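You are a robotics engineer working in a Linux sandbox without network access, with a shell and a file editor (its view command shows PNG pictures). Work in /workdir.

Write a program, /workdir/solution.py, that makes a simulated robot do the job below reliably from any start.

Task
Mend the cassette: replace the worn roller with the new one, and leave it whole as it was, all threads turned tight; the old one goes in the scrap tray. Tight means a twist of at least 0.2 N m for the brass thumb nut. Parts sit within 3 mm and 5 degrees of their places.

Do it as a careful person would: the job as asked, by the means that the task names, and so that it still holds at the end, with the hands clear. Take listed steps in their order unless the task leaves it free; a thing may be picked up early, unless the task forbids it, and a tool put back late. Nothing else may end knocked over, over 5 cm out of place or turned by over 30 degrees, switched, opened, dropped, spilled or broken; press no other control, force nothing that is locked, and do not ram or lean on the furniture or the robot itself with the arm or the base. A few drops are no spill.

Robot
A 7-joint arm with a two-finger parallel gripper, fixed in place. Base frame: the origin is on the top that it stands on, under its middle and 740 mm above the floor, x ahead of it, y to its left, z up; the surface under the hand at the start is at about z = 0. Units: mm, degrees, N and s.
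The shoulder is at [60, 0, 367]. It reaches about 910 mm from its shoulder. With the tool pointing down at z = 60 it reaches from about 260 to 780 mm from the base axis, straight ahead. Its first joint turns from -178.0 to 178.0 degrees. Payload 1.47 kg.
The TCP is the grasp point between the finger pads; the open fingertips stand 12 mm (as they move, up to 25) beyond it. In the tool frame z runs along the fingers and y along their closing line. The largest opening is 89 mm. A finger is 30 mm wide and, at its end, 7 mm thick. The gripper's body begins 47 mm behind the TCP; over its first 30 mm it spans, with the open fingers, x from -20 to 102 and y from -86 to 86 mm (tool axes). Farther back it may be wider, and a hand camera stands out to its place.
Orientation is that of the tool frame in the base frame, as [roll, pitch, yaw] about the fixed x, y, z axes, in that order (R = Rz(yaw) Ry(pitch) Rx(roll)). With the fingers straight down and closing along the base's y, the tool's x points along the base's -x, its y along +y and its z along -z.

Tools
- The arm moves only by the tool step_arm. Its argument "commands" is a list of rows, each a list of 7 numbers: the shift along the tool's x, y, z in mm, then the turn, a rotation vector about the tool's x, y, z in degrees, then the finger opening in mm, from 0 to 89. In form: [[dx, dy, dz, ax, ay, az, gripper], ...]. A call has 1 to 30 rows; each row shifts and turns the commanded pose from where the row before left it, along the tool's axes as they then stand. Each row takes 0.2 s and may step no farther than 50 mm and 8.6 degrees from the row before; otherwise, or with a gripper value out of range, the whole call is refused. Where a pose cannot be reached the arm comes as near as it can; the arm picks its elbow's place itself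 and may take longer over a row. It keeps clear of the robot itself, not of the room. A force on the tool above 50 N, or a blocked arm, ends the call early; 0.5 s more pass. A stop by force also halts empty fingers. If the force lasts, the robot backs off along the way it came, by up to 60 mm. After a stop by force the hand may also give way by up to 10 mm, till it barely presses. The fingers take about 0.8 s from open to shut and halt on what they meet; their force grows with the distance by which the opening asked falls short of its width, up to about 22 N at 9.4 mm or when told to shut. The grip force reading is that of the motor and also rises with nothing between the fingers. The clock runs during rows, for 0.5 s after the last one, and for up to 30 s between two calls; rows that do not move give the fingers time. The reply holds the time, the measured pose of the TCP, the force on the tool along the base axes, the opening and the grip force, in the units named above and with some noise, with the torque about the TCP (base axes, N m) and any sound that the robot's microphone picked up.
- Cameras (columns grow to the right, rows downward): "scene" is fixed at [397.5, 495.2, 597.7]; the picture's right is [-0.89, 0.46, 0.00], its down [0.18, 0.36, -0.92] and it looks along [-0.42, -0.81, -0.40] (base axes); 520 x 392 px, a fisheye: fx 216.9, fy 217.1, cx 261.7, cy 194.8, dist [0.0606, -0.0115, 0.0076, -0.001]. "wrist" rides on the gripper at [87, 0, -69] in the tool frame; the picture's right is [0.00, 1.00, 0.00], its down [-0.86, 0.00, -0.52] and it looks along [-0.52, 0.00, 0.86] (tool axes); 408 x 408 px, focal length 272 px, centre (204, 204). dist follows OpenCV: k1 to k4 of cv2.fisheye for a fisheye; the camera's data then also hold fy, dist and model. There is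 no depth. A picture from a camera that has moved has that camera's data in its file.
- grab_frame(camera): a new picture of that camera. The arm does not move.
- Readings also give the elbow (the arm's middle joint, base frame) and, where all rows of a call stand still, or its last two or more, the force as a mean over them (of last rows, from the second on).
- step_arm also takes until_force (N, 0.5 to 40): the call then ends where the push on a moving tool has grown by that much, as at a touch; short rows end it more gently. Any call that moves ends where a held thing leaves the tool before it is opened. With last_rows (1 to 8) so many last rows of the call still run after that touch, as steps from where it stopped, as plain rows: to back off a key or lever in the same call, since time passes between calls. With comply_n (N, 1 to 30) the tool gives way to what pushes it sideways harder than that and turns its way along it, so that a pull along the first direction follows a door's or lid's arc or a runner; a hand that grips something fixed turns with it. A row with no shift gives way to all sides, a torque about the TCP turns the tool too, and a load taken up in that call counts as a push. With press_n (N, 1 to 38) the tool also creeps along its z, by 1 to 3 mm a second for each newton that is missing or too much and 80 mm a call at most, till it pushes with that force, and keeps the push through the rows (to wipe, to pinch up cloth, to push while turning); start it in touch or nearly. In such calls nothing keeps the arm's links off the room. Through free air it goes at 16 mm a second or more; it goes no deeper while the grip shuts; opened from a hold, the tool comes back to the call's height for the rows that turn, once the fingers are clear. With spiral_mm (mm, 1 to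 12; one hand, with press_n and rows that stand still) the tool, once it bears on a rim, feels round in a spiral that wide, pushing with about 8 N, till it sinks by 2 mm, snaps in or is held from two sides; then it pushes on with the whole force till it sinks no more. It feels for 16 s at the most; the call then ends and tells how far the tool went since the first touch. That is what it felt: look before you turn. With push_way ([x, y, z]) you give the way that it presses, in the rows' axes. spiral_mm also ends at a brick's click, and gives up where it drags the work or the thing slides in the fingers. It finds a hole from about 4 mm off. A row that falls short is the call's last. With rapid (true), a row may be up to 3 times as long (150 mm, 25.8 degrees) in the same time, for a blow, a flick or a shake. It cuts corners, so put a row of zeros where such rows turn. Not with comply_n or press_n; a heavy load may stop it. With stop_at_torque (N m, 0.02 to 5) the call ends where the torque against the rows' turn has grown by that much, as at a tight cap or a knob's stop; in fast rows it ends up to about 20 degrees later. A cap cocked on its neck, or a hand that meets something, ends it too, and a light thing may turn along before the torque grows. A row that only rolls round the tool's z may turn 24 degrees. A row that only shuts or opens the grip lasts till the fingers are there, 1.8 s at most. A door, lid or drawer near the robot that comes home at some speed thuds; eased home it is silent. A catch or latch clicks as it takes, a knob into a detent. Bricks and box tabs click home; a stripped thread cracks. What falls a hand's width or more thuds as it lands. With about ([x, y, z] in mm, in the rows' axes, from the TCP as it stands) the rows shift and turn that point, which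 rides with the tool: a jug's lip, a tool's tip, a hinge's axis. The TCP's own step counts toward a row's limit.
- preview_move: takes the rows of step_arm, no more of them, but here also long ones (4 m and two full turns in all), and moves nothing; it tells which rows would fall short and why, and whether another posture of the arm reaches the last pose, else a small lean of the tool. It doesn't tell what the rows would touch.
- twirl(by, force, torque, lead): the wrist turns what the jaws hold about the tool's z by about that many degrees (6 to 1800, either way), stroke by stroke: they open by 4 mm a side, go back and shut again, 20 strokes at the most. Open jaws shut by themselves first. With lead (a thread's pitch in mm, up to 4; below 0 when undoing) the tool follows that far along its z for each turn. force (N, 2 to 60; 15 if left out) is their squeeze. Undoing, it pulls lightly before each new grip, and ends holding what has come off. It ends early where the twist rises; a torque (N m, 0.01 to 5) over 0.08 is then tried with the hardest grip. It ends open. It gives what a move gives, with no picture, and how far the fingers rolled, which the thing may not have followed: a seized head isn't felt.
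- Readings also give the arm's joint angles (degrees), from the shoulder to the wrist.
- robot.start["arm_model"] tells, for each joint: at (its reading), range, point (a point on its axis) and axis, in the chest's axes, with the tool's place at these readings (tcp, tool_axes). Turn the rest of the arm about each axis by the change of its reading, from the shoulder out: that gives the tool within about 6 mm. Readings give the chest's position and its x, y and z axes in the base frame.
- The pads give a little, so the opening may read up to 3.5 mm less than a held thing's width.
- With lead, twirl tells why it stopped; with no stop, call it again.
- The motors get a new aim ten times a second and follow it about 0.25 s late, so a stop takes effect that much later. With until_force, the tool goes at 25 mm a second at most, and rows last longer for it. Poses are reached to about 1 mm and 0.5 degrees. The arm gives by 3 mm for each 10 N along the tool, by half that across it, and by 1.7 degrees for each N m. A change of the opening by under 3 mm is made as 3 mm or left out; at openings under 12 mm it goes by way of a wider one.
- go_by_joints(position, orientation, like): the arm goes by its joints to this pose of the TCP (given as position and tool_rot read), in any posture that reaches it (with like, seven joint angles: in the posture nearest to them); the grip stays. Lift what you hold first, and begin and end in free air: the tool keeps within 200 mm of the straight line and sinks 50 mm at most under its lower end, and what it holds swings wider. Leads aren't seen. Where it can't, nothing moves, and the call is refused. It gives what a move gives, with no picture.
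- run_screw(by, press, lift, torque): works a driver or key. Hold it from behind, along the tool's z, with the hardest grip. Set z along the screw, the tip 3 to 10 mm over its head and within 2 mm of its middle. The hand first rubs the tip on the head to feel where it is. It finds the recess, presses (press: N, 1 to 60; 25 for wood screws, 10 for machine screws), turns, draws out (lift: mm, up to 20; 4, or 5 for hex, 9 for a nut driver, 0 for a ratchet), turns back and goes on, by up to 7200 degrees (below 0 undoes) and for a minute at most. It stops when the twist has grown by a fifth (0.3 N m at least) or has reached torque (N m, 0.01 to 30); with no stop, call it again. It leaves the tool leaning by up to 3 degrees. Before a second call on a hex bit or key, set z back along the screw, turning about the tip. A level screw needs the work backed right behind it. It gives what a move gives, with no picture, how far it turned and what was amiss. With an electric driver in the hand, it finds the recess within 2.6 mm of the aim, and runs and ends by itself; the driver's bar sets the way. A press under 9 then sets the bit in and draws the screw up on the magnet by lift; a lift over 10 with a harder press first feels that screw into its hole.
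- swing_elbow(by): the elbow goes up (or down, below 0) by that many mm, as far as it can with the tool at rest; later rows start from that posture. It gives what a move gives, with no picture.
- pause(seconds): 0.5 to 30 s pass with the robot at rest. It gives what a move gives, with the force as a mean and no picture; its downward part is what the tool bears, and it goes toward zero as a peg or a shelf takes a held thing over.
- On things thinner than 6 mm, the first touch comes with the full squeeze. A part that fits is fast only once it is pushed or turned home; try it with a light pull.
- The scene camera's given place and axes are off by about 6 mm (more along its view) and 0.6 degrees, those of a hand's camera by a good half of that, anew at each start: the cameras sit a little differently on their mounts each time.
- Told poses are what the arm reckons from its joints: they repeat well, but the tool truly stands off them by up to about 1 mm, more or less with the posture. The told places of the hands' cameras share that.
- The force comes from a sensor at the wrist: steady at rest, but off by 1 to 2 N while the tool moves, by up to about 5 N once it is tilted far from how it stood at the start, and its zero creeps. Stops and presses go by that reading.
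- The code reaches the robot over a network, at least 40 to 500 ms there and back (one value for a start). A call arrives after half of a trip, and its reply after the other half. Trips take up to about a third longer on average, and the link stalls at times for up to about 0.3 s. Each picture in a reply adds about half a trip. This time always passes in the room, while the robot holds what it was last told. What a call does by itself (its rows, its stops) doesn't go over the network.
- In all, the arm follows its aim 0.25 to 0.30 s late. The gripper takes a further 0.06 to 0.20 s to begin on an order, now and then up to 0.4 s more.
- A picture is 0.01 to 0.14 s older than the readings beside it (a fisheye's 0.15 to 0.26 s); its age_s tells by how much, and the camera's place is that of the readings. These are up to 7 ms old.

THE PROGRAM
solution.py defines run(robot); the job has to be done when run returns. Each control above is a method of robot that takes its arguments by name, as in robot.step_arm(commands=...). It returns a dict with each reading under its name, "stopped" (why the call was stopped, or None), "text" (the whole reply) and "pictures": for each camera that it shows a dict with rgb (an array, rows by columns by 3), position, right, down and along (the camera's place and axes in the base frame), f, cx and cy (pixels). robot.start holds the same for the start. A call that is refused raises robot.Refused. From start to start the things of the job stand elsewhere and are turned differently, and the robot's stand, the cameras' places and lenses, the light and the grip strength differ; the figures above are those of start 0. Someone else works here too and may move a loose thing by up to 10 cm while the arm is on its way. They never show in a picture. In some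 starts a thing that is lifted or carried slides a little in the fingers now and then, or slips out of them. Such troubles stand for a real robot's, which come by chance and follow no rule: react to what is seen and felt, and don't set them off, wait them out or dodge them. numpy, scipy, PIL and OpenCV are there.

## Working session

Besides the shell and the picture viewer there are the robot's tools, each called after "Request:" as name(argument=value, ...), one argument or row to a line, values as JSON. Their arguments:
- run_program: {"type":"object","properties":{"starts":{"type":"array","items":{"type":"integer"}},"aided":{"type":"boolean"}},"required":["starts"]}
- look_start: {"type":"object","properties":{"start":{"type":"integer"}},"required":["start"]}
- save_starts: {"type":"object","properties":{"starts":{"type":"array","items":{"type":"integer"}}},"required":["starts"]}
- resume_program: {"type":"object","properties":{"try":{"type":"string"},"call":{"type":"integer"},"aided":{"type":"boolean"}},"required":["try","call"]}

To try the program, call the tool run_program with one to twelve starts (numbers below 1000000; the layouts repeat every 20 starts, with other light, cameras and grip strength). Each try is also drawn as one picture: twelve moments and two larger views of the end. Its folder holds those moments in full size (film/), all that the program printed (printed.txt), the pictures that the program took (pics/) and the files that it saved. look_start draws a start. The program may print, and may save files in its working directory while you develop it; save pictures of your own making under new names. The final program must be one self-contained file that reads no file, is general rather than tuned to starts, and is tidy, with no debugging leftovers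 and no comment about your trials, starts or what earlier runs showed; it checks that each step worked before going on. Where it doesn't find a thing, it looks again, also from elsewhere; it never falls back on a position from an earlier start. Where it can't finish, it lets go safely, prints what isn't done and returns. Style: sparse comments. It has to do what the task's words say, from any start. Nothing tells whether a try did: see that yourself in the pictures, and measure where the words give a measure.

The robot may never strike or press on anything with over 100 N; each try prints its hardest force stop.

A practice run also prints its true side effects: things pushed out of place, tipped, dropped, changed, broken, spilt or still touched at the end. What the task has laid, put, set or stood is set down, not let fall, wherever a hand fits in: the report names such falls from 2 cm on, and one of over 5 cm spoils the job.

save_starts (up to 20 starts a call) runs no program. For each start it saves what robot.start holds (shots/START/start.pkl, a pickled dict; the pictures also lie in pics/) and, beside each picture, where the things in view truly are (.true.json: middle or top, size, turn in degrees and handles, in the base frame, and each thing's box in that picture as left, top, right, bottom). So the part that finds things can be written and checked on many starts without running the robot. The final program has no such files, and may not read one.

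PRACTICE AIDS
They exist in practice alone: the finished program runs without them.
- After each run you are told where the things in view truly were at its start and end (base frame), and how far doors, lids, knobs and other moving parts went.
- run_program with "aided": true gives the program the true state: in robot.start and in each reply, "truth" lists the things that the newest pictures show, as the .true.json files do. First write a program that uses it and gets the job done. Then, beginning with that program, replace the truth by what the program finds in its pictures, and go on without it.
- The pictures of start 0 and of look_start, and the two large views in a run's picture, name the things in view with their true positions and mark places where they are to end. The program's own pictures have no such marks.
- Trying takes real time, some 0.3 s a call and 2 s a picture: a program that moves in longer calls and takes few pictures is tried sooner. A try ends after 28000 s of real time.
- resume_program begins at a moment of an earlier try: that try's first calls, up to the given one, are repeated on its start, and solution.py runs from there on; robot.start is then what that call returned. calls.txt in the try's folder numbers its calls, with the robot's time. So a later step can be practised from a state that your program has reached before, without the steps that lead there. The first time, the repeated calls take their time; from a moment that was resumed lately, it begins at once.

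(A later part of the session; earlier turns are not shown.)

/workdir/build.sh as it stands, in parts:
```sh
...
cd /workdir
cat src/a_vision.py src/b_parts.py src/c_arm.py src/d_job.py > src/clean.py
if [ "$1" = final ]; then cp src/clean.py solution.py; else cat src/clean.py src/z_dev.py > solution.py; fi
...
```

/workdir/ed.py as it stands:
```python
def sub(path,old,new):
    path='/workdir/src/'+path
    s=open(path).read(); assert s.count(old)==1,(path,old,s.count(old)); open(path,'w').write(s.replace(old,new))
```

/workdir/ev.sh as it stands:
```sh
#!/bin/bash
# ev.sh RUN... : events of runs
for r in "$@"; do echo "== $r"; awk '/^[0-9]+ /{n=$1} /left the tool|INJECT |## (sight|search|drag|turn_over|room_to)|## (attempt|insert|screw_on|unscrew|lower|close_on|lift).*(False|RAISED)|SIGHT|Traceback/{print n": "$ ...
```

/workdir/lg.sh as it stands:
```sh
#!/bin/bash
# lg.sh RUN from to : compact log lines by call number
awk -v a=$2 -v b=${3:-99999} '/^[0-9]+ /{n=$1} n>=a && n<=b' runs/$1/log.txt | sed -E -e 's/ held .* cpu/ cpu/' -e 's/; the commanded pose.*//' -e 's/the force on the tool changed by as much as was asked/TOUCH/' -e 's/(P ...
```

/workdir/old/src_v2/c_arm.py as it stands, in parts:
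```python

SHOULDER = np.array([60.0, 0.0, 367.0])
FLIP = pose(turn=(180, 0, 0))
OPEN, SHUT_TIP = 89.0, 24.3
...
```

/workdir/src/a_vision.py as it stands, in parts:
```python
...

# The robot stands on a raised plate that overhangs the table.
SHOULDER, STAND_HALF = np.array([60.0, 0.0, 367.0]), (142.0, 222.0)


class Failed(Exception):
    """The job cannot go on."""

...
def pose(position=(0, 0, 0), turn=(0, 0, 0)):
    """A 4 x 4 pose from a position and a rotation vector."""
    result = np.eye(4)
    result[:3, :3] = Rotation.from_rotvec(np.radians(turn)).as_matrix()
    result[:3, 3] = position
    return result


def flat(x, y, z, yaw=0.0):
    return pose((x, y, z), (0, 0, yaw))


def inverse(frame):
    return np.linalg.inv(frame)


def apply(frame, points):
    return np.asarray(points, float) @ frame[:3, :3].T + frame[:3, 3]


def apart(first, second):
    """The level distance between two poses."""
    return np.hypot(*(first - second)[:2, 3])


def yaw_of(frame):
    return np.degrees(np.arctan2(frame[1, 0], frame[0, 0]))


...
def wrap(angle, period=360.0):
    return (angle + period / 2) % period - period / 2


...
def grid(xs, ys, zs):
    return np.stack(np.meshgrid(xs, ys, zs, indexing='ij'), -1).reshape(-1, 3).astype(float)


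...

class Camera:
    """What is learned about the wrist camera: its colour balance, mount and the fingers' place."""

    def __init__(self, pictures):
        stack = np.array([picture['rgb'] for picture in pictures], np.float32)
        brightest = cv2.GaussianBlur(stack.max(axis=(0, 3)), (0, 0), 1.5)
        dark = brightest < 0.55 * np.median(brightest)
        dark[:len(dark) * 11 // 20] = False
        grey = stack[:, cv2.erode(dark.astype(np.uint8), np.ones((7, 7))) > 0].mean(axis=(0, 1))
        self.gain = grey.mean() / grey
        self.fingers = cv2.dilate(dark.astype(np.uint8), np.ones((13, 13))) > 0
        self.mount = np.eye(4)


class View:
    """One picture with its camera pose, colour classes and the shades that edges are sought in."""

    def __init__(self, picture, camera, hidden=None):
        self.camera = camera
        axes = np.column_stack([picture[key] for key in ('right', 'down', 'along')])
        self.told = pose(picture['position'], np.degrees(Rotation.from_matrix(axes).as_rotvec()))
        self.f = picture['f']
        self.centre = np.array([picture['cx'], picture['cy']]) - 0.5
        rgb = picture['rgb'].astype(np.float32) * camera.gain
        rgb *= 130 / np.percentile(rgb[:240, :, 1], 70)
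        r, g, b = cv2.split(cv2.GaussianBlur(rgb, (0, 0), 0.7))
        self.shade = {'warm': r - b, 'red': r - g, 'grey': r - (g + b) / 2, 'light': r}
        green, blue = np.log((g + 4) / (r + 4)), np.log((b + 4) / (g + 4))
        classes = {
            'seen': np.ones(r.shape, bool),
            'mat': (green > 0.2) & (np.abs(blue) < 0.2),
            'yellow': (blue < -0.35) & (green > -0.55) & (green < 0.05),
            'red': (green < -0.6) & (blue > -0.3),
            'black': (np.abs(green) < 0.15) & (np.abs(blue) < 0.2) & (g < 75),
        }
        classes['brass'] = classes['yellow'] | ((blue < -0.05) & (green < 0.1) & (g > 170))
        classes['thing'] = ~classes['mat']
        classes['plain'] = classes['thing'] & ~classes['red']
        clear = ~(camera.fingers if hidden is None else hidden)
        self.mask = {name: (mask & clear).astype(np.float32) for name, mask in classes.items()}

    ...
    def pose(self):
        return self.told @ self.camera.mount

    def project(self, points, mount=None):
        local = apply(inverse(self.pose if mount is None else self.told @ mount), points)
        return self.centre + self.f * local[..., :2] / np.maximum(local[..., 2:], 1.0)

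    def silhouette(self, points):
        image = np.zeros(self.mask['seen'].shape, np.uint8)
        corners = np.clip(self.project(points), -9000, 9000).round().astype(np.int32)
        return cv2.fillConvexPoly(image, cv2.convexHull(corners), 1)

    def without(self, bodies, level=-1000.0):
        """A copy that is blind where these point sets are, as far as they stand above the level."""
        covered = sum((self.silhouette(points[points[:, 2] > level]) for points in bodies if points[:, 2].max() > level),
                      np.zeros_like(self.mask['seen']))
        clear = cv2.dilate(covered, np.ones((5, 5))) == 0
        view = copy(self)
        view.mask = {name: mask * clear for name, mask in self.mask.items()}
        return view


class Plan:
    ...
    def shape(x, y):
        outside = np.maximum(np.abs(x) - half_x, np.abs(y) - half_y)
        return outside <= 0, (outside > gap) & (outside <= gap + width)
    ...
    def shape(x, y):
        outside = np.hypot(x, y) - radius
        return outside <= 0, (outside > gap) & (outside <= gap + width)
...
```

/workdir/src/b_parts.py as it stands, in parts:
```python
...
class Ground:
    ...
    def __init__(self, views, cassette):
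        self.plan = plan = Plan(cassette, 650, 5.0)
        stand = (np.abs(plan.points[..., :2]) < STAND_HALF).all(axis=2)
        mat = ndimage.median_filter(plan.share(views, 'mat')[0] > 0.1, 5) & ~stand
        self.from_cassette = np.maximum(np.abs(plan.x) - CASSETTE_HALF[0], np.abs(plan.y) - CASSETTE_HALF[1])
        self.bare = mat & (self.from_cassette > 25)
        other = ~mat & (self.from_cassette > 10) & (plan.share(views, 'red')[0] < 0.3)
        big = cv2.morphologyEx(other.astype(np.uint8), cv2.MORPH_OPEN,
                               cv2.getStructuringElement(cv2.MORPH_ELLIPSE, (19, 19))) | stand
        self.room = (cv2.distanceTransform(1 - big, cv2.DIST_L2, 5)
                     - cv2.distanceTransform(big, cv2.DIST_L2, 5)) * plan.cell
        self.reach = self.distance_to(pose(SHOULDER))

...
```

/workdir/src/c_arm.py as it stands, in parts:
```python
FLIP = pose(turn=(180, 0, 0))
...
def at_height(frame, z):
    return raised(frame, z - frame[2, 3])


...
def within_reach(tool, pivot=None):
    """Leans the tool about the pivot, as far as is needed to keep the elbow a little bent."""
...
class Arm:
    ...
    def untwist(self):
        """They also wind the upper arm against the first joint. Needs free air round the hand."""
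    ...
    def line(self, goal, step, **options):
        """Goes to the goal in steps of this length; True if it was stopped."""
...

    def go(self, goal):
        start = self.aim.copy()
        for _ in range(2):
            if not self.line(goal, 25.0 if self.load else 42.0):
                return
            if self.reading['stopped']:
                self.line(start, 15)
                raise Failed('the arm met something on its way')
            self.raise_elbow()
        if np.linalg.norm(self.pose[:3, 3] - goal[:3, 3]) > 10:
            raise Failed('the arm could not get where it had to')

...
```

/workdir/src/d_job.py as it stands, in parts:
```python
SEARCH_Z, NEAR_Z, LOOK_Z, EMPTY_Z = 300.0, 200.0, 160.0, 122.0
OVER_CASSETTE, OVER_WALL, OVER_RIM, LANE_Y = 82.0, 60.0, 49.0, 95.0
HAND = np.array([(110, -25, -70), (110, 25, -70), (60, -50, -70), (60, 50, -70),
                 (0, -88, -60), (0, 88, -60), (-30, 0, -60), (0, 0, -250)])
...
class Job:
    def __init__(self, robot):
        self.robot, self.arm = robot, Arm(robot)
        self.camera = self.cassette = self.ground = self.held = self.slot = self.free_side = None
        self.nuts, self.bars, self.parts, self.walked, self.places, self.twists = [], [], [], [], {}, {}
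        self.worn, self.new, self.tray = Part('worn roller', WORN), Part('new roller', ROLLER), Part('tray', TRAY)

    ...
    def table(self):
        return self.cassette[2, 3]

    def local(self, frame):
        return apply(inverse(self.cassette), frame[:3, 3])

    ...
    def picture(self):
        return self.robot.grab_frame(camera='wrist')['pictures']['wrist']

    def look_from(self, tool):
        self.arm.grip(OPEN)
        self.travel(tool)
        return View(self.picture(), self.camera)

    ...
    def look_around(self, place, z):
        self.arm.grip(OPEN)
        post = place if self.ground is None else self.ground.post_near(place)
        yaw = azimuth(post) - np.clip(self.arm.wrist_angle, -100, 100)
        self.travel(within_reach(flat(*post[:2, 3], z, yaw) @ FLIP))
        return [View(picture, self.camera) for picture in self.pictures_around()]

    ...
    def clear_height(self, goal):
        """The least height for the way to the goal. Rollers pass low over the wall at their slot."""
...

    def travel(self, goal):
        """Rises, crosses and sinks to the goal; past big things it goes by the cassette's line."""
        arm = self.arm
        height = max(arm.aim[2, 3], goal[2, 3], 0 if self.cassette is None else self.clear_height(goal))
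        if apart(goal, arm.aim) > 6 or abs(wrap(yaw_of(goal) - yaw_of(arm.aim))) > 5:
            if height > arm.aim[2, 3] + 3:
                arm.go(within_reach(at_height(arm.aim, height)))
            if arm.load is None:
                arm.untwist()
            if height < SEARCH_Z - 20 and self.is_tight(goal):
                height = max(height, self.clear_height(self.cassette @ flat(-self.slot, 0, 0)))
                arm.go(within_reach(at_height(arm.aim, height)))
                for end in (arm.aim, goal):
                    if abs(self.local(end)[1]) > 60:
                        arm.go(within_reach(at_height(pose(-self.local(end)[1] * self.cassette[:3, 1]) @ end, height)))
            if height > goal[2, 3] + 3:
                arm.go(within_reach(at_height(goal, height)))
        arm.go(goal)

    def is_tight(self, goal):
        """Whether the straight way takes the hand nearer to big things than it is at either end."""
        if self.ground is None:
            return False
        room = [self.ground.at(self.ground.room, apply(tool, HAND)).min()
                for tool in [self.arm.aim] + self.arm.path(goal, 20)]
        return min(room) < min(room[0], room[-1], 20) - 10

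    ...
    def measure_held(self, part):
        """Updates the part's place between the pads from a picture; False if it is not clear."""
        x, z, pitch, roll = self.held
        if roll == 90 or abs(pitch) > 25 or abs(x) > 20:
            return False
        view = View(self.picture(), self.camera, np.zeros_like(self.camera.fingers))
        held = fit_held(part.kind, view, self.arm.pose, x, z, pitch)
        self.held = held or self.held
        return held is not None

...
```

View /workdir/tmp/m2.png

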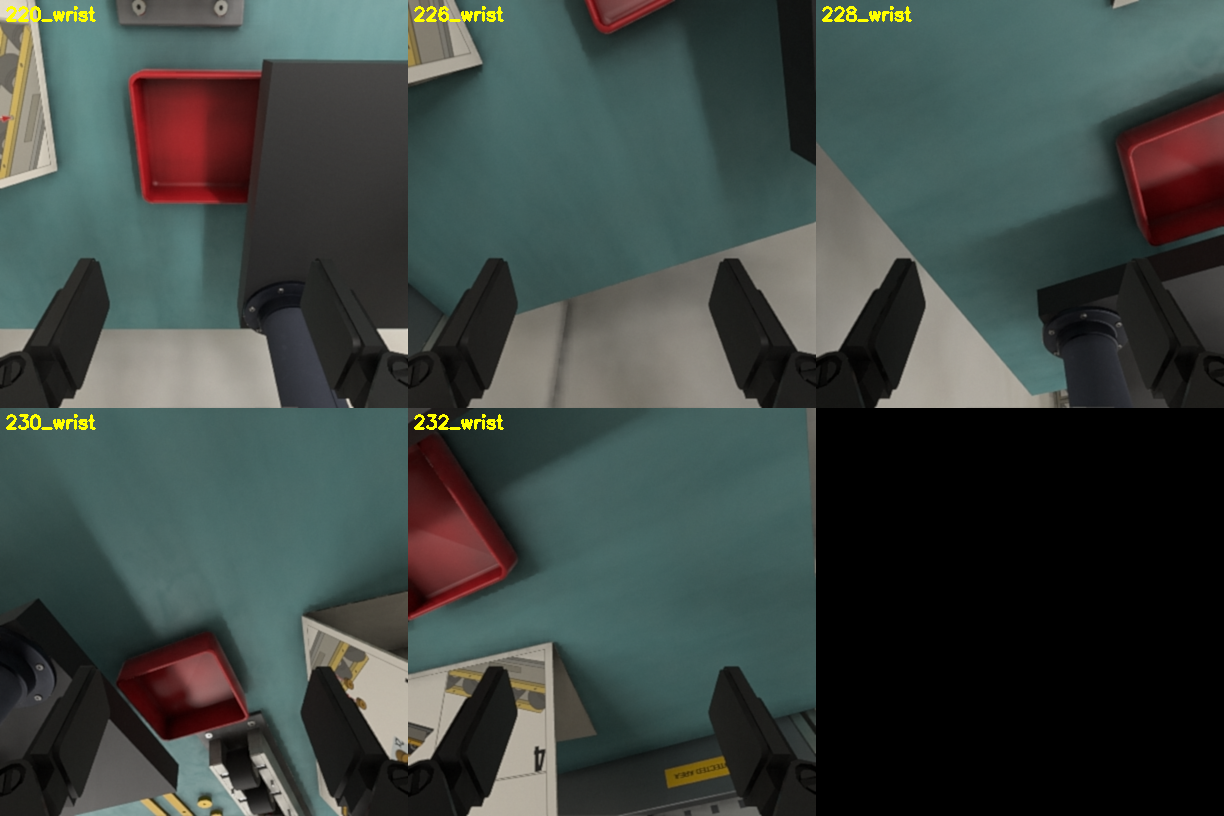

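View /workdir/tmp/m.png

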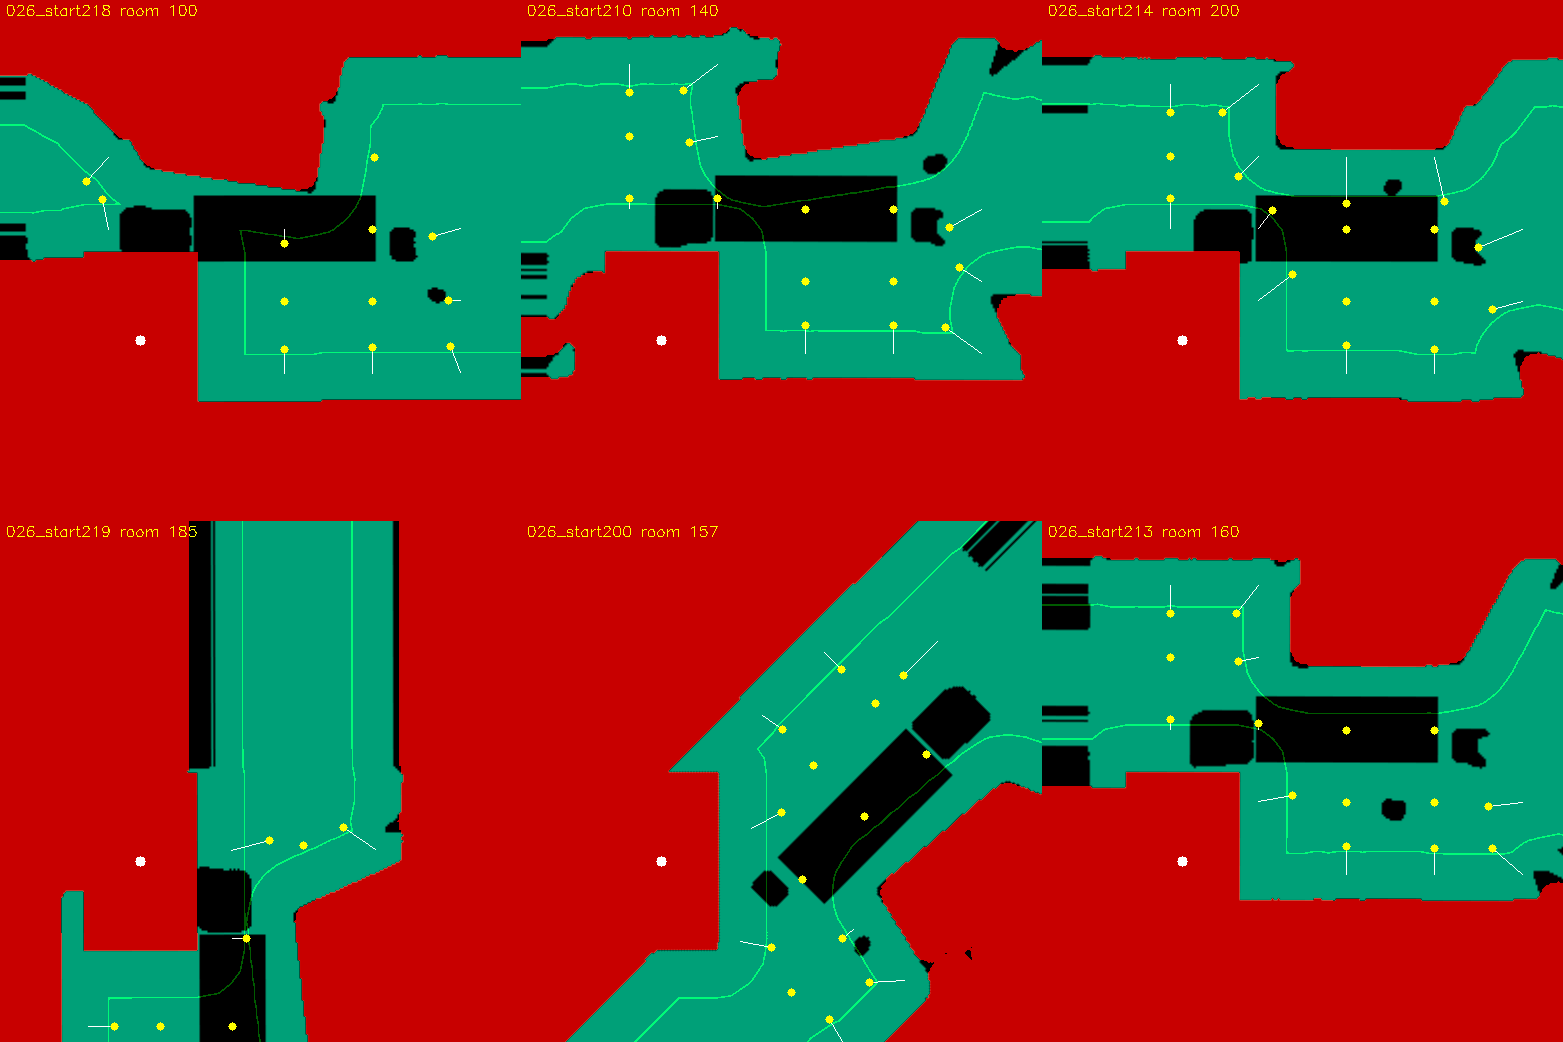

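```bash
cd /workdir && mkdir -p old/src_v5 && cp src/*.py old/src_v5/ && python3 - <<'E'
from ed import sub
sub('a_vision.py','''        clear = ~(camera.fingers if hidden is None else hidden)
        self.mask''','''        clear = classes['seen'] if in_hand else ~camera.fingers & (self.silhouette(STAND) == 0)
        self.mask''')
sub('a_vision.py','''    def __init__(self, picture, camera, hidden=None):
        self.camera = camera
''','''    def __init__(self, picture, camera, in_hand=False):
        self.camera, self.size = camera, picture['rgb'].shape[:2]
''')
sub('a_vision.py','''        image = np.zeros(self.mask['seen'].shape, np.uint8)
        corners = np.clip(self.project(points), -9000, 9000).round().astype(np.int32)
        return cv2.fillConvexPoly(image, cv2.convexHull(corners), 1)
''','''        image = np.zeros(self.size, np.uint8)
        points = points[apply(inverse(self.pose), points)[:, 2] > 25]
        if len(points):
            cv2.fillConvexPoly(image, cv2.convexHull(self.project(points).round().astype(np.int32)), 1)
        return image
''')
sub('a_vision.py','''        covered = sum((self.silhouette(points[points[:, 2] > level]) for points in bodies if points[:, 2].max() > level),
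                      np.zeros_like(self.mask['seen']))
''','''        covered = sum((self.silhouette(points[points[:, 2] > level]) for points in bodies), np.zeros(self.size))
''')
sub('a_vision.py','''# The robot stands on a raised plate that overhangs the table.
SHOULDER, STAND_HALF = np.array([60.0, 0.0, 367.0]), (142.0, 222.0)
''','''SHOULDER = np.array([60.0, 0.0, 367.0])
''')
sub('a_vision.py','''class Camera:
''','''# The robot stands on a raised plate that overhangs the table.
STAND = grid(np.linspace(-142, 142, 15), np.linspace(-222, 222, 23), (70, 100))


class Camera:
''')
sub('b_parts.py','''< STAND_HALF).all(axis=2)''','''< STAND[-1, :2]).all(axis=2)''')
sub('d_job.py','''View(self.picture(), self.camera, np.zeros_like(self.camera.fingers))''','''View(self.picture(), self.camera, in_hand=True)''')
sub('c_arm.py','''    def go(self, goal):
''','''    def go(self, goal, slack=10.0):
''')
sub('c_arm.py','''goal[:3, 3]) > 10:''','''goal[:3, 3]) > slack:''')
sub('d_job.py','''        self.travel(tool)
        return View''','''        self.travel(tool, ROUGHLY)
        return View''')
sub('d_job.py','''        self.travel(within_reach(flat(*post[:2, 3], z, yaw) @ FLIP))
''','''        self.travel(within_reach(flat(*post[:2, 3], z, yaw) @ FLIP), ROUGHLY)
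''')
sub('d_job.py','''OVER_CASSETTE, OVER_WALL, OVER_RIM, LANE_Y = 82.0, 60.0, 49.0, 95.0
''','''OVER_CASSETTE, OVER_WALL, OVER_RIM, LANE_Y, ROUGHLY = 82.0, 60.0, 49.0, 95.0, 80.0
''')
sub('d_job.py','''    def travel(self, goal):
        """Rises, crosses and sinks to the goal; past big things it goes by the cassette's line."""
        arm = self.arm
        height = max(arm.aim[2, 3], goal[2, 3], 0 if self.cassette is None else self.clear_height(goal))
        if apart(goal, arm.aim) > 6 or abs(wrap(yaw_of(goal) - yaw_of(arm.aim))) > 5:
            if height > arm.aim[2, 3] + 3:
                arm.go(within_reach(at_height(arm.aim, height)))
            if arm.load is None:
                arm.untwist()
            if height < SEARCH_Z - 20 and self.is_tight(goal):
                height = max(height, self.clear_height(self.cassette @ flat(-self.slot, 0, 0)))
                arm.go(within_reach(at_height(arm.aim, height)))
                for end in (arm.aim, goal):
                    if abs(self.local(end)[1]) > 60:
                        arm.go(within_reach(at_height(pose(-self.local(end)[1] * self.cassette[:3, 1]) @ end, height)))
            if height > goal[2, 3] + 3:
                arm.go(within_reach(at_height(goal, height)))
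        arm.go(goal)
''','''    def travel(self, goal, slack=10.0):
        """Rises, crosses and sinks to the goal. Past big things a load goes by the cassette's line,
        and the empty hand goes over them."""
        arm = self.arm
        height = max(arm.aim[2, 3], goal[2, 3], 0 if self.cassette is None else self.clear_height(goal))
        if apart(goal, arm.aim) > 6 or abs(wrap(yaw_of(goal) - yaw_of(arm.aim))) > 5:
            stations = []
            if height < SEARCH_Z and self.is_tight(goal):
                height = max(height, self.clear_height(self.cassette @ flat(-self.slot, 0, 0)))
                for end in (arm.aim, goal) if arm.load else ():
                    x, y, _ = self.local(end)
                    if abs(y) > 60:
                        stations.append(pose(self.cassette[:3, :2] @ (np.clip(x, -300, 300) - x, -y)) @ end)
                if arm.load is None:
                    height = SEARCH_Z + 20
            if height > arm.aim[2, 3] + 3:
                arm.go(within_reach(at_height(arm.aim, height)), ROUGHLY)
            if arm.load is None:
                arm.untwist()
            for station in stations:
                arm.go(within_reach(at_height(station, height)), ROUGHLY)
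            if height > goal[2, 3] + 3:
                arm.go(within_reach(at_height(goal, height)), ROUGHLY)
        arm.go(goal, slack)
''')
E
cat build.sh; grep -n "STAND_HALF\|hidden" src/*.py t_*.py | head
```

```text
#!/bin/bash
cd /workdir
cat src/a_vision.py src/b_parts.py src/c_arm.py src/d_job.py > src/clean.py
if [ "$1" = final ]; then cp src/clean.py solution.py; else cat src/clean.py src/z_dev.py > solution.py; fi
python3 -c "import ast,sys; ast.parse(open('solution.py').read())" && wc -l solution.py
src/clean.py:19:SHOULDER, STAND_HALF = np.array([60.0, 0.0, 367.0]), (142.0, 222.0)
src/clean.py:99:    def __init__(self, picture, camera, hidden=None):
src/clean.py:120:        clear = ~(camera.fingers if hidden is None else hidden)
src/clean.py:530:        stand = (np.abs(plan.points[..., :2]) < STAND_HALF).all(axis=2)
```

```bash
cd /workdir && W=200 ./ev.sh 026_start210 026_start209 026_start214 | head -70; cat t_sight.py
```

```text
== 026_start210
214:   ## insert (new roller) -> False held (-0.53,14.96,-6.20,0.00)
217: 217 t436 go<travel<park 9 [596.7, 187.5, 125.3] [-180.0, -6.5, 89.9] LEFT
220:   ## attempt (new roller) -> False held (-0.46,14.97,-6.20,0.00)
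231:   ## sight (new roller) -> None held (-0.46,14.97,-6.20,0.00)
231: SIGHT 231 new roller truth [([224.0, -133.0, 26.0], -95, 47)] err None
243:   ## sight (new roller) -> None held (-0.46,14.97,-6.20,0.00)
243: SIGHT 243 new roller truth [([224.0, -133.0, 26.0], -95, 47)] err None
253:   ## sight (new roller) -> None held (-0.46,14.97,-6.20,0.00)
253: SIGHT 253 new roller truth [([224.0, -133.0, 26.0], -95, 47)] err None
263:   ## search (new roller) -> <[587.7 461.7  28. ] y-5.6> held (-0.46,14.97,-6.20,0.00)
290: 290 t545 go<rise<lift<pick_up 4 [367.4, 150.0, 110.1] [180.0, 0.1, -0.4] LEFT
291:   ## lift (keeper bar) RAISED Dropped()
293:   ## attempt (keeper bar) -> False held (-0.42,22.70,0.20,0.00)
303:   ## sight (keeper bar) -> <[366.9 126.    5. ] y179.3> held (-0.42,22.70,0.20,0.00)
303: SIGHT 303 keeper bar truth [([4.0, 204.0, 3.0], 0, 180)] err [1.9, -0.0, 1.0]
311:   ## close_on (keeper bar) -> False held (-0.42,22.70,0.20,0.00)
320:   ## close_on (keeper bar) -> False held (-0.42,22.70,0.20,0.00)
329:   ## drag (keeper bar) -> None held (-0.42,22.70,0.20,0.00)
== 026_start209
== 026_start214
from tl import *
from clean import *
from multiprocessing import Pool
KINDS={'thumb nut':NUT,'keeper bar':BAR,'worn roller':WORN,'new roller':ROLLER,'tray':TRAY}
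def job_of(s):
    job=Job.__new__(Job); job.cassette=s['cassette']; job.slot=s['slot']
    cam=Camera.__new__(Camera); cam.gain=s['gain']; cam.fingers=s['fingers']; cam.mount=s['mount']
    g=Ground.__new__(Ground); g.plan=Plan(s['cassette'],650,5.0); g.room=s['room'].astype(np.float32); job.ground=g
    g.from_cassette=np.maximum(np.abs(g.plan.x)-CASSETTE_HALF[0],np.abs(g.plan.y)-CASSETTE_HALF[1])
    part=Part(s['name'],KINDS[s['name']])
    job.parts=[Part(n,KINDS[n],f) for n,f in s["others"]]+[part]
    job.worn=Part("worn roller",WORN,seat=job.cassette@flat(job.slot,0,44,90))
    for p in job.parts:
        if p.frame is not None and np.allclose(p.frame,job.worn.seat): p.frame=job.worn.seat
    return job,part,[View(p,cam) for p in s['pics']]
def one(k):
    s=D[k]; job,part,views=job_of(s); t=time.process_time()
    import io,contextlib; buf=io.StringIO()
    with contextlib.redirect_stdout(buf): r=job.sight(part,views,s['near'])
    t=time.process_time()-t
    T=s['truth']; out='%3d %s '%(k,s['name'][-3:])+buf.getvalue()
    if r is not None and T: T=[min(T,key=lambda t:np.linalg.norm(r[:3,3]-t['centre']))]
    out+=' '.join('%s tilt %s'%(job.local(pose(t['centre'])).round(),t['tilt']) for t in T)
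    if r is None: return out+' -> None'
    tilt=np.degrees(np.arccos(np.clip(r[2,2],-1,1))) if part.kind.body is not TREAD else np.degrees(np.arcsin(abs(r[2,0])))
    part.frame=r
    return out+' -> err %s tilt %.0f %s cpu %.1f'%((r[:3,3]-T[0]['centre']).round(1) if T else job.local(r).round(),tilt,'FLAT' if job.lies_flat(part) else '',t)
D=pickle.load(open('tmp/sights_all.pkl','rb'))
if __name__=='__main__':
    ks=[k for k,s in enumerate(D) if sys.argv[1] in s['name'] and (len(sys.argv)<3 or any(a in s['run'] for a in sys.argv[2:]))]
    with Pool(4) as p:
        for k,l in zip(ks,p.map(one,ks)):
            if D[k]['truth'] or 'None' not in l: print(l)
```

```bash
cd /workdir && ./build.sh && ./lg.sh 026_start210 195 335 | cut -c1-220 | grep -v "look_around\|roll_to"; sed -n '205,345p' runs/026_start210/log.txt | grep -c . 
```

```text
1627 solution.py
195 t403 feel<close_on 14 [657.6, 432.5, 53.6] [-176.3, -6.2, 4.0] F [-0.1, -0.4, 0.4] M 0.01 w 65.7 0.1 j [44, 76, -20, 45, 23, 54, 23] 
196 t405 feel<close_on 6 [657.6, 431.8, 42.0] [-176.2, -6.2, 4.0] F [-0.1, -0.5, 0.2] M 0.01 w 65.7 0.0 j [44, 77, -20, 43, 23, 53, 23] 
197 t407 grip<close_on 1 [657.5, 431.9, 42.9] [-176.3, -6.2, 4.1] F [-0.79, -0.97, 2.14] M 0.03 w 53.9 27.5 j [44, 77, -20, 44, 23, 54, 23] 
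  ## close_on (new roller) -> True cpu 0.0
198 t409 go<rise<lift 3 [658.1, 428.0, 101.6] [-176.4, -5.7, 4.1] F [0.0, -0.5, -0.7] M 0.01 w 53.9 27.5 j [46, 70, -23, 48, 26, 58, 21] 
  ## lift (new roller) -> True cpu 0.0
199 t410 go<travel<insert<seat 1 [657.4, 427.4, 123.7] [-176.4, -5.8, 4.1] F [0.0, -0.5, -0.8] M 0.02 w 53.9 27.7 j [46, 67, -24, 49, 25, 59, 21] 
200 t414 go<travel<insert<seat 12 [421.0, 327.2, 124.1] [179.9, -6.1, 90.0] F [-0.1, -0.2, -1.0] M 0.0 w 53.9 27.6 j [48, 21, -7, 128, 15, 27, -61] 
201 PIC measure_held<insert<seat
  ## measure_held (new roller) -> True cpu 0.0
202 t415 go<insert<seat 3 [422.3, 328.5, 73.5] [179.9, -6.1, 89.9] F [0.1, 0.0, -0.8] M 0.0 w 53.9 27.9 j [46, 29, -3, 126, 18, 20, -63] 
203 t418 feel<insert<seat 15 [421.6, 328.6, 64.3] [180.0, -6.0, 89.9] F [-0.2, -0.3, -0.9] M -0.01 w 53.9 27.5 j [45, 30, -3, 126, 18, 19, -64] stopped in row 11: TOUCH
204 t419 go<insert<seat 1 [421.2, 328.8, 74.8] [179.9, -6.0, 90.0] F [0.0, -0.2, -0.9] M 0.0 w 53.9 28.4 j [46, 29, -3, 127, 17, 20, -63] 
205 PIC measure_held<insert<seat
  ## measure_held (new roller) -> True cpu 0.3
206 t421 go<insert<seat 1 [422.0, 327.6, 74.3] [179.9, -6.0, 90.0] F [0.1, -0.4, -0.8] M 0.01 w 53.9 27.2 j [45, 29, -3, 127, 17, 20, -63] 
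207 t424 feel<insert<seat 15 [421.4, 327.6, 64.5] [180.0, -6.0, 89.9] F [-0.7, -0.7, -0.9] M -0.03 w 53.9 27.8 j [45, 30, -3, 126, 18, 19, -64] stopped in row 11: TOUCH
208 t425 go<insert<seat 1 [421.6, 327.6, 75.3] [179.9, -6.0, 90.0] F [-0.2, -0.4, -1.1] M 0.0 w 53.9 27.2 j [45, 28, -3, 127, 17, 20, -63] 
209 PIC measure_held<insert<seat
  ## measure_held (new roller) -> True cpu 0.3
210 t426 go<insert<seat 1 [422.5, 329.9, 74.3] [179.9, -6.0, 89.9] F [0.0, -0.8, -0.7] M 0.01 w 53.9 27.6 j [45, 29, -3, 126, 17, 20, -63] 
211 t429 feel<insert<seat 15 [421.7, 330.1, 65.3] [179.9, -6.0, 89.9] F [-0.6, -0.3, 0.6] M -0.02 w 53.9 27.6 j [45, 30, -3, 126, 17, 19, -63] stopped in row 11: TOUCH
212 t430 go<insert<seat 1 [422.2, 329.0, 74.1] [180.0, -6.0, 89.9] F [0.1, -0.4, -0.7] M 0.0 w 53.9 27.3 j [45, 29, -3, 126, 17, 20, -63] 
213 PIC measure_held<insert<seat
  ## measure_held (new roller) -> False cpu 0.3
214 t432 go<rise<insert<seat 2 [422.4, 329.6, 102.9] [179.9, -6.0, 89.9] F [-0.2, -0.5, -0.9] M -0.01 w 53.9 27.6 j [46, 24, -4, 127, 15, 24, -61] 
  ## insert (new roller) -> False cpu 0.9
  ## free_place (new roller) -> <[596.2 188.9  28. ] y-0.1> cpu 0.0
215 PIC measure_held<park
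  ## measure_held (new roller) -> True cpu 0.3
216 t434 go<travel<park 1 [421.7, 329.5, 125.1] [180.0, -6.0, 90.0] F [0.3, -0.6, -0.4] M 0.0 w 53.9 27.8 j [47, 21, -5, 127, 14, 27, -60] 
217 t436 go<travel<park 9 [596.7, 187.5, 125.3] [-180.0, -6.5, 89.9] F [0.2, -0.5, 0.7] M 0.01 w 0.0 2.6 j [25, 33, -8, 106, 17, 39, -85] stopped in row 9: the held thing left the tool
218 t438 go<travel<park 3 [596.5, 187.4, 125.1] [-180.0, -6.5, 89.9] F [0.01, -0.5, 0.42] M 0.0 w 0.0 20.3 j [25, 33, -8, 106, 17, 39, -85] 
219 t440 grip<let_go 1 [596.6, 187.4, 125.1] [-180.0, -6.5, 89.9] F [0.01, -0.52, 0.41] M 0.0 w 64.5 0.1 j [25, 33, -8, 106, 17, 39, -85] 
220 t441 go<rise<let_go 1 [596.6, 187.5, 125.1] [-180.0, -6.5, 90.0] F [0.01, -0.5, 0.44] M 0.0 w 64.5 0.2 j [25, 33, -8, 106, 17, 39, -85] 
  ## attempt (new roller) -> False cpu 1.3
  ## sight (new roller) -> None cpu 0.8
SIGHT 231 new roller truth [([224.0, -133.0, 26.0], -95, 47)] err None
  ## spot (new roller) -> None cpu 0.1
  ## sight (new roller) -> None cpu 0.7
SIGHT 243 new roller truth [([224.0, -133.0, 26.0], -95, 47)] err None
  ## spot (new roller) -> None cpu 0.1
  ## sight (new roller) -> None cpu 0.6
SIGHT 253 new roller truth [([224.0, -133.0, 26.0], -95, 47)] err None
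  ## spot (new roller) -> <[587.7 461.7  28. ] y-5.6> cpu 0.1
  ## search (new roller) -> <[587.7 461.7  28. ] y-5.6> cpu 1.8
264 t493 raise_elbow<untwist<travel<look_from<find 0 [582.2, 329.5, 301.5] [179.8, 0.0, 178.4] F [-0.1, -0.3, 0.4] M 0.0 w 88.3 0.0 j [21, 30, 14, 79, -7, 70, -141] 
265 t499 go<travel<look_from<find 25 [587.4, 461.5, 301.3] [-177.6, -2.0, -5.6] F [0.0, -0.3, 0.2] M 0.0 w 88.3 0.0 j [46, 52, -11, 45, 9, 80, 43] 
266 t501 go<travel<look_from<find 4 [588.3, 462.8, 162.9] [-179.7, -0.2, -5.4] F [0.1, -0.4, 1.1] M 0.0 w 88.7 0.3 j [47, 60, -13, 52, 12, 67, 41] 
267 PIC look_from<find
  ## spot (new roller) -> <[587.5 461.9  28. ] y-5.2> cpu 0.0
268 t502 grip<close_on 1 [587.4, 462.5, 161.4] [-179.8, -0.1, -5.4] F [-0.08, -0.65, 0.4] M 0.0 w 65.7 0.1 j [47, 60, -13, 53, 12, 67, 41] 
269 t504 go<travel<close_on 1 [587.3, 462.4, 123.7] [-179.8, -0.1, -5.4] F [0.2, -0.5, 0.3] M 0.0 w 65.7 0.0 j [47, 63, -13, 54, 13, 63, 41] 
270 t509 feel<close_on 14 [587.2, 461.6, 54.4] [-179.8, -0.1, -5.3] F [-0.1, -0.7, 0.6] M 0.0 w 65.7 0.1 j [47, 70, -11, 52, 13, 58, 41] 
271 t511 feel<close_on 6 [587.0, 461.0, 41.7] [-179.9, -0.1, -5.4] F [0.2, -0.3, 0.4] M 0.01 w 65.7 0.2 j [46, 72, -11, 51, 13, 57, 41] 
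272 t513 grip<close_on 1 [586.8, 461.4, 42.5] [180.0, -0.1, -5.4] F [-0.23, -0.6, 0.67] M 0.01 w 53.9 27.7 j [46, 72, -11, 51, 13, 57, 41] 
  ## close_on (new roller) -> True cpu 0.0
273 t514 go<rise<lift 3 [587.8, 462.0, 103.0] [180.0, -0.1, -5.4] F [0.1, -0.3, -0.8] M 0.0 w 53.9 28.1 j [47, 65, -12, 53, 12, 62, 41] 
  ## lift (new roller) -> True cpu 0.0
274 t515 go<travel<insert<seat 1 [586.9, 462.1, 124.2] [180.0, -0.1, -5.4] F [-0.1, -0.4, -0.4] M 0.0 w 53.9 27.8 j [47, 63, -12, 54, 12, 63, 41] 
275 t519 go<travel<insert<seat 13 [421.0, 328.0, 124.5] [-179.8, -0.1, 89.8] F [-0.2, -0.3, -1.1] M 0.0 w 53.6 27.5 j [37, 22, 4, 124, -2, 32, -45] 
276 PIC measure_held<insert<seat
  ## measure_held (new roller) -> True cpu 0.0
277 t520 go<insert<seat 3 [421.4, 329.7, 73.5] [-179.9, -0.1, 89.8] F [0.2, -0.3, -0.8] M 0.01 w 53.6 27.6 j [38, 30, 3, 123, -4, 26, -44] 
278 t524 feel<insert<seat 15 [421.6, 329.3, 59.3] [-179.8, -0.1, 89.8] F [-0.7, -0.8, 1.2] M 0.0 w 53.6 27.1 j [38, 32, 3, 123, -4, 24, -44] stopped in row 15: TOUCH
  ## insert (new roller) -> True cpu 0.0
279 t526 grip<let_go<seat 1 [421.5, 329.4, 59.3] [-179.8, -0.1, 89.8] F [-0.17, -0.4, 0.66] M 0.01 w 64.8 0.0 j [38, 32, 3, 123, -4, 24, -44] 
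280 t527 go<rise<let_go<seat 2 [421.8, 329.1, 123.5] [-179.9, -0.1, 89.9] F [0.1, -0.5, 0.9] M 0.0 w 64.8 0.1 j [37, 23, 5, 124, -3, 32, -45] 
  ## attempt (new roller) -> True cpu 2.9
281 t528 grip<look_from<find 1 [421.9, 329.1, 123.3] [-179.8, -0.1, 89.8] F [0.03, -0.45, 0.43] M 0.0 w 88.7 0.0 j [37, 23, 5, 124, -3, 32, -45] 
282 t529 go<travel<look_from<find 1 [421.9, 329.2, 160.9] [-179.9, -0.1, 89.8] F [0.1, -0.4, 0.6] M 0.0 w 88.7 0.2 j [36, 18, 5, 123, -2, 38, -45] 
283 t532 go<travel<look_from<find 12 [367.0, 150.1, 160.1] [179.8, -0.1, 0.0] F [0.0, -0.4, 0.3] M 0.01 w 88.7 0.0 j [31, -5, -5, 154, -1, 30, 27] 
284 PIC look_from<find
  ## spot (keeper bar) -> <[367.4 150.1   5. ] y-0.1> cpu 0.5
285 t535 grip<close_on 1 [367.3, 150.4, 160.1] [179.7, -0.1, 0.1] F [-0.06, -0.35, 0.38] M 0.01 w 29.4 0.0 j [31, -5, -5, 154, -1, 30, 27] 
286 t536 go<travel<close_on 1 [367.9, 150.3, 123.3] [-180.0, 0.3, -0.4] F [-0.3, -0.6, 0.5] M 0.0 w 29.4 0.0 j [31, 2, -5, 155, 0, 22, 25] 
287 t540 feel<close_on 17 [367.6, 150.3, 39.9] [-180.0, 0.2, -0.4] F [-0.2, -0.6, 0.4] M 0.0 w 29.4 0.1 j [28, 21, -1, 152, 5, 5, 22] 
288 t542 feel<close_on 6 [367.8, 150.3, 27.6] [-180.0, 0.2, -0.3] F [-0.3, -0.4, 0.4] M 0.01 w 29.4 0.1 j [27, 24, 0, 152, 5, 3, 21] 
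289 t543 grip<close_on 1 [367.9, 150.2, 27.7] [-180.0, 0.2, -0.3] F [-0.19, -0.52, 0.74] M 0.01 w 18.0 27.9 j [27, 24, 0, 152, 5, 3, 21] 
  ## close_on (keeper bar) -> True cpu 0.0
290 t545 go<rise<lift 4 [367.4, 150.0, 110.1] [180.0, 0.1, -0.4] F [-0.2, -0.7, 0.3] M 0.0 w 0.0 22.8 j [31, 5, -4, 155, 1, 19, 25] stopped in row 4: the held thing left the tool
291 t546 go<rise<lift 3 [367.6, 149.9, 110.0] [180.0, 0.2, -0.3] F [-0.15, -0.56, 0.48] M 0.0 w 0.0 22.8 j [31, 5, -4, 155, 1, 19, 25] 
  ## lift (keeper bar) RAISED Dropped()
292 t548 grip<let_go 1 [367.6, 149.9, 109.9] [180.0, 0.2, -0.3] F [-0.14, -0.53, 0.51] M 0.0 w 28.8 0.1 j [31, 5, -4, 155, 1, 19, 25] 
293 t548 go<rise<let_go 1 [366.9, 149.5, 123.1] [180.0, 0.2, -0.4] F [-0.3, -0.4, 0.3] M 0.0 w 28.8 0.1 j [31, 2, -5, 155, 0, 22, 25] 
  ## attempt (keeper bar) -> False cpu 0.5
  ## sight (keeper bar) -> <[366.9 126.    5. ] y179.3> cpu 0.7
SIGHT 303 keeper bar truth [([4.0, 204.0, 3.0], 0, 180)] err [1.9, -0.0, 1.0]
304 t562 grip<close_on 1 [366.4, 150.0, 200.6] [179.9, 0.2, 164.2] F [-0.24, -0.52, 0.53] M 0.0 w 22.9 0.0 j [48, -13, -23, 153, -8, 39, -131] 
305 t563 untwist<travel<close_on 0 [366.5, 149.8, 200.7] [179.9, 0.2, 164.2] F [0.2, -0.6, 0.7] M 0.01 w 22.9 0.0 j [26, -12, 0, 153, 0, 38, -138] 
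306 t568 go<travel<close_on 22 [367.2, 126.0, 200.8] [-179.9, 0.0, -0.6] F [0.2, -0.4, 1.0] M 0.0 w 22.9 0.1 j [5, -14, 18, 154, 7, 39, 17] 
307 t570 go<travel<close_on 2 [366.3, 126.5, 123.4] [-179.9, 0.1, -0.5] F [0.0, -0.5, 0.7] M 0.0 w 22.9 0.0 j [3, 0, 19, 157, 0, 21, 23] 
308 t574 feel<close_on 17 [366.7, 125.9, 39.4] [-179.9, 0.0, -0.5] F [0.1, -0.4, 0.5] M 0.0 w 22.9 0.0 j [13, 21, 4, 154, -19, 4, 37] 
309 t576 feel<close_on 6 [366.8, 126.5, 32.6] [-179.9, 0.0, -0.5] F [-0.1, -0.3, 0.8] M 0.0 w 22.9 0.0 j [14, 22, 3, 153, -20, 3, 38] stopped in row 6: TOUCH
310 t576 go<close_on 1 [366.5, 126.4, 33.6] [-179.9, 0.0, -0.5] F [-0.2, -0.2, 0.7] M 0.0 w 22.9 0.0 j [14, 22, 3, 154, -20, 3, 38] 
311 t578 go<rise<close_on 3 [366.5, 126.4, 123.1] [-179.8, -0.1, -0.5] F [-0.1, -0.6, 0.6] M 0.01 w 22.9 0.0 j [1, 0, 21, 157, 0, 21, 23] 
  ## close_on (keeper bar) -> False cpu 0.0
312 t580 grip<look_from<find 1 [366.1, 126.3, 123.0] [-179.9, 0.0, -0.5] F [-0.11, -0.47, 0.39] M 0.0 w 88.3 0.1 j [1, 0, 21, 157, 0, 21, 23] 
313 t581 go<travel<look_from<find 1 [367.4, 126.1, 160.9] [-179.8, -0.1, -0.5] F [-0.1, -0.3, 0.4] M 0.0 w 88.3 0.0 j [2, -7, 21, 156, 5, 30, 18] 
314 PIC look_from<find
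  ## spot (keeper bar) -> <[366.6 126.    5. ] y-0.7> cpu 0.4
315 t583 grip<close_on 1 [367.2, 126.2, 160.6] [-179.9, 0.0, -0.5] F [-0.12, -0.38, 0.5] M 0.01 w 23.2 0.0 j [2, -7, 21, 156, 5, 30, 18] 
316 t584 go<travel<close_on 1 [366.2, 125.9, 122.4] [-179.9, 0.1, -0.5] F [-0.2, -0.5, 0.7] M 0.0 w 23.2 0.0 j [0, 0, 21, 157, 0, 21, 23] 
317 t588 feel<close_on 17 [366.1, 125.3, 39.0] [-179.9, 0.0, -0.5] F [-0.2, -0.9, 0.4] M 0.0 w 23.2 0.0 j [11, 21, 5, 154, -21, 4, 39] 
318 t590 feel<close_on 6 [367.0, 126.0, 33.2] [-179.9, 0.0, -0.5] F [0.0, -0.7, 0.6] M 0.01 w 23.2 0.1 j [13, 22, 3, 153, -22, 3, 39] stopped in row 6: TOUCH
319 t591 go<close_on 1 [366.6, 124.9, 34.1] [-179.9, 0.0, -0.5] F [0.1, -0.2, 0.5] M 0.01 w 23.2 0.0 j [13, 22, 4, 154, -22, 3, 39] 
320 t592 go<rise<close_on 3 [365.6, 125.8, 123.3] [-179.9, 0.0, -0.4] F [-0.2, -0.5, 0.3] M 0.01 w 23.2 0.0 j [-1, 0, 23, 157, 0, 21, 22] 
  ## close_on (keeper bar) -> False cpu 0.0
321 t594 grip<look_from<find 1 [366.4, 126.0, 123.0] [179.8, 0.1, -0.9] F [-0.08, -0.43, 0.52] M 0.0 w 88.3 0.0 j [-1, 0, 23, 157, -1, 22, 24] 
322 t596 go<travel<look_from<find 1 [368.0, 126.1, 160.0] [179.8, 0.2, -0.9] F [-0.2, -0.4, 0.6] M 0.0 w 88.3 0.2 j [0, -7, 23, 156, 5, 30, 19] 
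323 PIC look_from<find
  ## spot (keeper bar) -> <[366.4 125.9   5. ] y-0.7> cpu 0.4
324 t600 grip<drag 1 [366.8, 126.5, 160.9] [179.8, 0.1, -0.9] F [-0.24, -0.49, 0.51] M 0.0 w 0.0 22.7 j [0, -7, 23, 156, 5, 30, 19] 
325 t601 go<travel<drag 1 [366.4, 126.5, 123.1] [179.8, 0.2, -0.4] F [-0.3, -0.4, 0.2] M 0.01 w 0.0 22.9 j [-1, 1, 23, 157, -1, 22, 24] 
326 t605 feel<drag 16 [366.5, 125.9, 42.9] [179.8, 0.2, -0.4] F [-0.1, -0.4, 0.9] M 0.0 w 0.0 22.9 j [9, 20, 7, 154, -24, 6, 41] 
327 t607 feel<drag 9 [366.0, 125.5, 32.6] [179.8, 0.1, -0.4] F [-0.1, -0.6, 0.7] M 0.0 w 0.0 22.2 j [12, 22, 4, 153, -25, 4, 42] stopped in row 7: TOUCH
328 t609 drag 8 [376.7, 135.9, 32.7] [179.8, 0.1, -0.4] F [-0.9, -1.7, 3.9] M -0.01 w 0.0 22.0 j [12, 24, 5, 151, -24, 5, 42] 
329 t611 go<rise<drag 3 [375.9, 136.4, 121.6] [179.8, 0.1, -0.4] F [0.1, -0.1, 0.2] M 0.0 w 0.0 22.3 j [-1, 3, 24, 154, -3, 22, 26] 
  ## drag (keeper bar) -> None cpu 0.4
330 t612 grip<look_from<find 1 [376.3, 136.5, 121.4] [179.8, 0.2, -0.4] F [0.08, -0.4, 0.38] M 0.0 w 88.3 0.0 j [-1, 3, 24, 154, -4, 22, 26] 
331 t614 go<travel<look_from<find 1 [374.6, 135.0, 160.4] [-179.7, -0.2, -0.3] F [-0.2, -0.5, 0.6] M 0.0 w 88.3 0.1 j [0, -5, 24, 154, 5, 30, 19] 
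332 PIC look_from<find
  ## spot (keeper bar) -> <[376.8 135.8   5. ] y-0.3> cpu 0.4
333 t616 grip<close_on 1 [374.6, 134.9, 160.4] [-179.7, -0.1, -0.4] F [-0.06, -0.46, 0.52] M 0.0 w 30.1 0.1 j [0, -5, 24, 154, 5, 30, 19] 
334 t617 go<travel<close_on 1 [376.5, 136.1, 122.8] [-179.7, 0.0, -0.4] F [-0.1, -0.5, 0.5] M 0.01 w 30.1 0.0 j [-1, 3, 24, 154, -2, 22, 25] 
335 t621 feel<close_on 17 [377.3, 135.7, 39.3] [-179.7, -0.1, -0.4] F [0.1, -0.3, 0.5] M 0.0 w 30.1 0.1 j [10, 22, 7, 151, -24, 6, 41] 
141
```

```bash
cd /workdir && grep -h "insert (new roller)" runs/0[12]*/log.txt | sed 's/cpu.*//' | awk '{print $6,$8}' | awk -F, '{ if ($3>2 || $3<-2) print}' ; grep -n "^20[159] PIC\|^213 PIC\|^215 PIC\|^276 PIC\|^19[0-4] PIC" runs/026_start210/log.txt | cut -c1-420; grep -A1 "^20[159] PIC\|^213 PIC\|^215 PIC" runs/026_start210/log.txt | grep "##"
```

```text
False (0.64,15.10,-0.20)
False (-0.63,15.30,-0.00)
True (1.47,14.71,-0.20)
False (0.24,14.60,-0.00)
False (-0.42,15.00,-0.10)
False (-0.18,14.50,-0.10)
False (-0.48,15.10,-0.20)
False (-0.47,14.43,3.91)
False (-0.07,14.70,-0.10)
False (-0.35,14.90,-0.10)
False (-0.04,14.40,-0.10)
False (-0.16,14.10,-0.00)
False (-1.39,15.90,-0.00)
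False (-0.33,16.10,-0.10)
Dropped() 
True (0.09,15.35,-6.19,0.00)
True (-0.13,14.83,3.70,0.00)
False (-0.53,14.96,-6.20,0.00)
237:192 PIC picture<look_from<find<pick_up [('roller', [658.0, 433.0, 27.0], 95.0, 79), ('keeper', [385.0, 100.0, 4.0], 0.0, 0), ('keeper', [366.0, 150.0, 4.0], 0.0, 0), ('brass ', [360.0, 204.0, 6.0], -132.0, 0), ('brass ', [420.0, 204.0, 6.0], -125.0, 0), ('worn r', [59.0, 311.0, 31.0], -180.0, 4)]
249:201 PIC picture<measure_held<insert<seat [('roller', [420.0, 329.0, 108.0], -179.0, 82), ('keeper', [385.0, 100.0, 4.0], 0.0, 0), ('keeper', [366.0, 150.0, 4.0], 0.0, 0), ('brass ', [360.0, 204.0, 6.0], -132.0, 0), ('brass ', [420.0, 204.0, 6.0], -125.0, 0), ('worn r', [59.0, 311.0, 31.0], -180.0, 4)]
254:205 PIC picture<measure_held<insert<seat [('roller', [420.0, 330.0, 59.0], -179.0, 82), ('keeper', [385.0, 100.0, 4.0], 0.0, 0), ('keeper', [366.0, 150.0, 4.0], 0.0, 0), ('brass ', [360.0, 204.0, 6.0], -132.0, 0), ('brass ', [420.0, 204.0, 6.0], -125.0, 0), ('worn r', [59.0, 311.0, 31.0], -180.0, 4)]
259:209 PIC picture<measure_held<insert<seat [('roller', [421.0, 329.0, 59.0], -178.0, 82), ('keeper', [385.0, 100.0, 4.0], 0.0, 0), ('keeper', [366.0, 150.0, 4.0], 0.0, 0), ('brass ', [360.0, 204.0, 6.0], -132.0, 0), ('brass ', [420.0, 204.0, 6.0], -125.0, 0), ('worn r', [59.0, 311.0, 31.0], -180.0, 4)]
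264:213 PIC picture<measure_held<insert<seat [('roller', [421.0, 331.0, 58.0], -178.0, 82), ('keeper', [385.0, 100.0, 4.0], 0.0, 0), ('keeper', [366.0, 150.0, 4.0], 0.0, 0), ('brass ', [360.0, 204.0, 6.0], -132.0, 0), ('brass ', [420.0, 204.0, 6.0], -125.0, 0), ('worn r', [59.0, 311.0, 31.0], -180.0, 4)]
269:215 PIC picture<measure_held<park [('roller', [421.0, 331.0, 87.0], -178.0, 82), ('keeper', [385.0, 100.0, 4.0], 0.0, 0), ('keeper', [366.0, 150.0, 4.0], 0.0, 0), ('brass ', [360.0, 204.0, 6.0], -132.0, 0), ('brass ', [420.0, 204.0, 6.0], -125.0, 0), ('worn r', [59.0, 311.0, 31.0], -180.0, 4)]
345:276 PIC picture<measure_held<insert<seat [('roller', [420.0, 328.0, 109.0], 0.0, 47), ('keeper', [385.0, 100.0, 4.0], 0.0, 0), ('keeper', [366.0, 150.0, 4.0], 0.0, 0), ('brass ', [360.0, 204.0, 6.0], -132.0, 0), ('brass ', [420.0, 204.0, 6.0], -125.0, 0), ('worn r', [59.0, 311.0, 31.0], -180.0, 4)]
  ## measure_held (new roller) -> True held (-0.87,14.93,-6.20,0.00) cpu 0.0
  ## measure_held (new roller) -> True held (-0.76,14.94,-6.20,0.00) cpu 0.3
  ## measure_held (new roller) -> True held (-0.53,14.96,-6.20,0.00) cpu 0.3
  ## measure_held (new roller) -> False held (-0.53,14.96,-6.20,0.00) cpu 0.3
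  ## measure_held (new roller) -> True held (-0.46,14.97,-6.20,0.00) cpu 0.3
```

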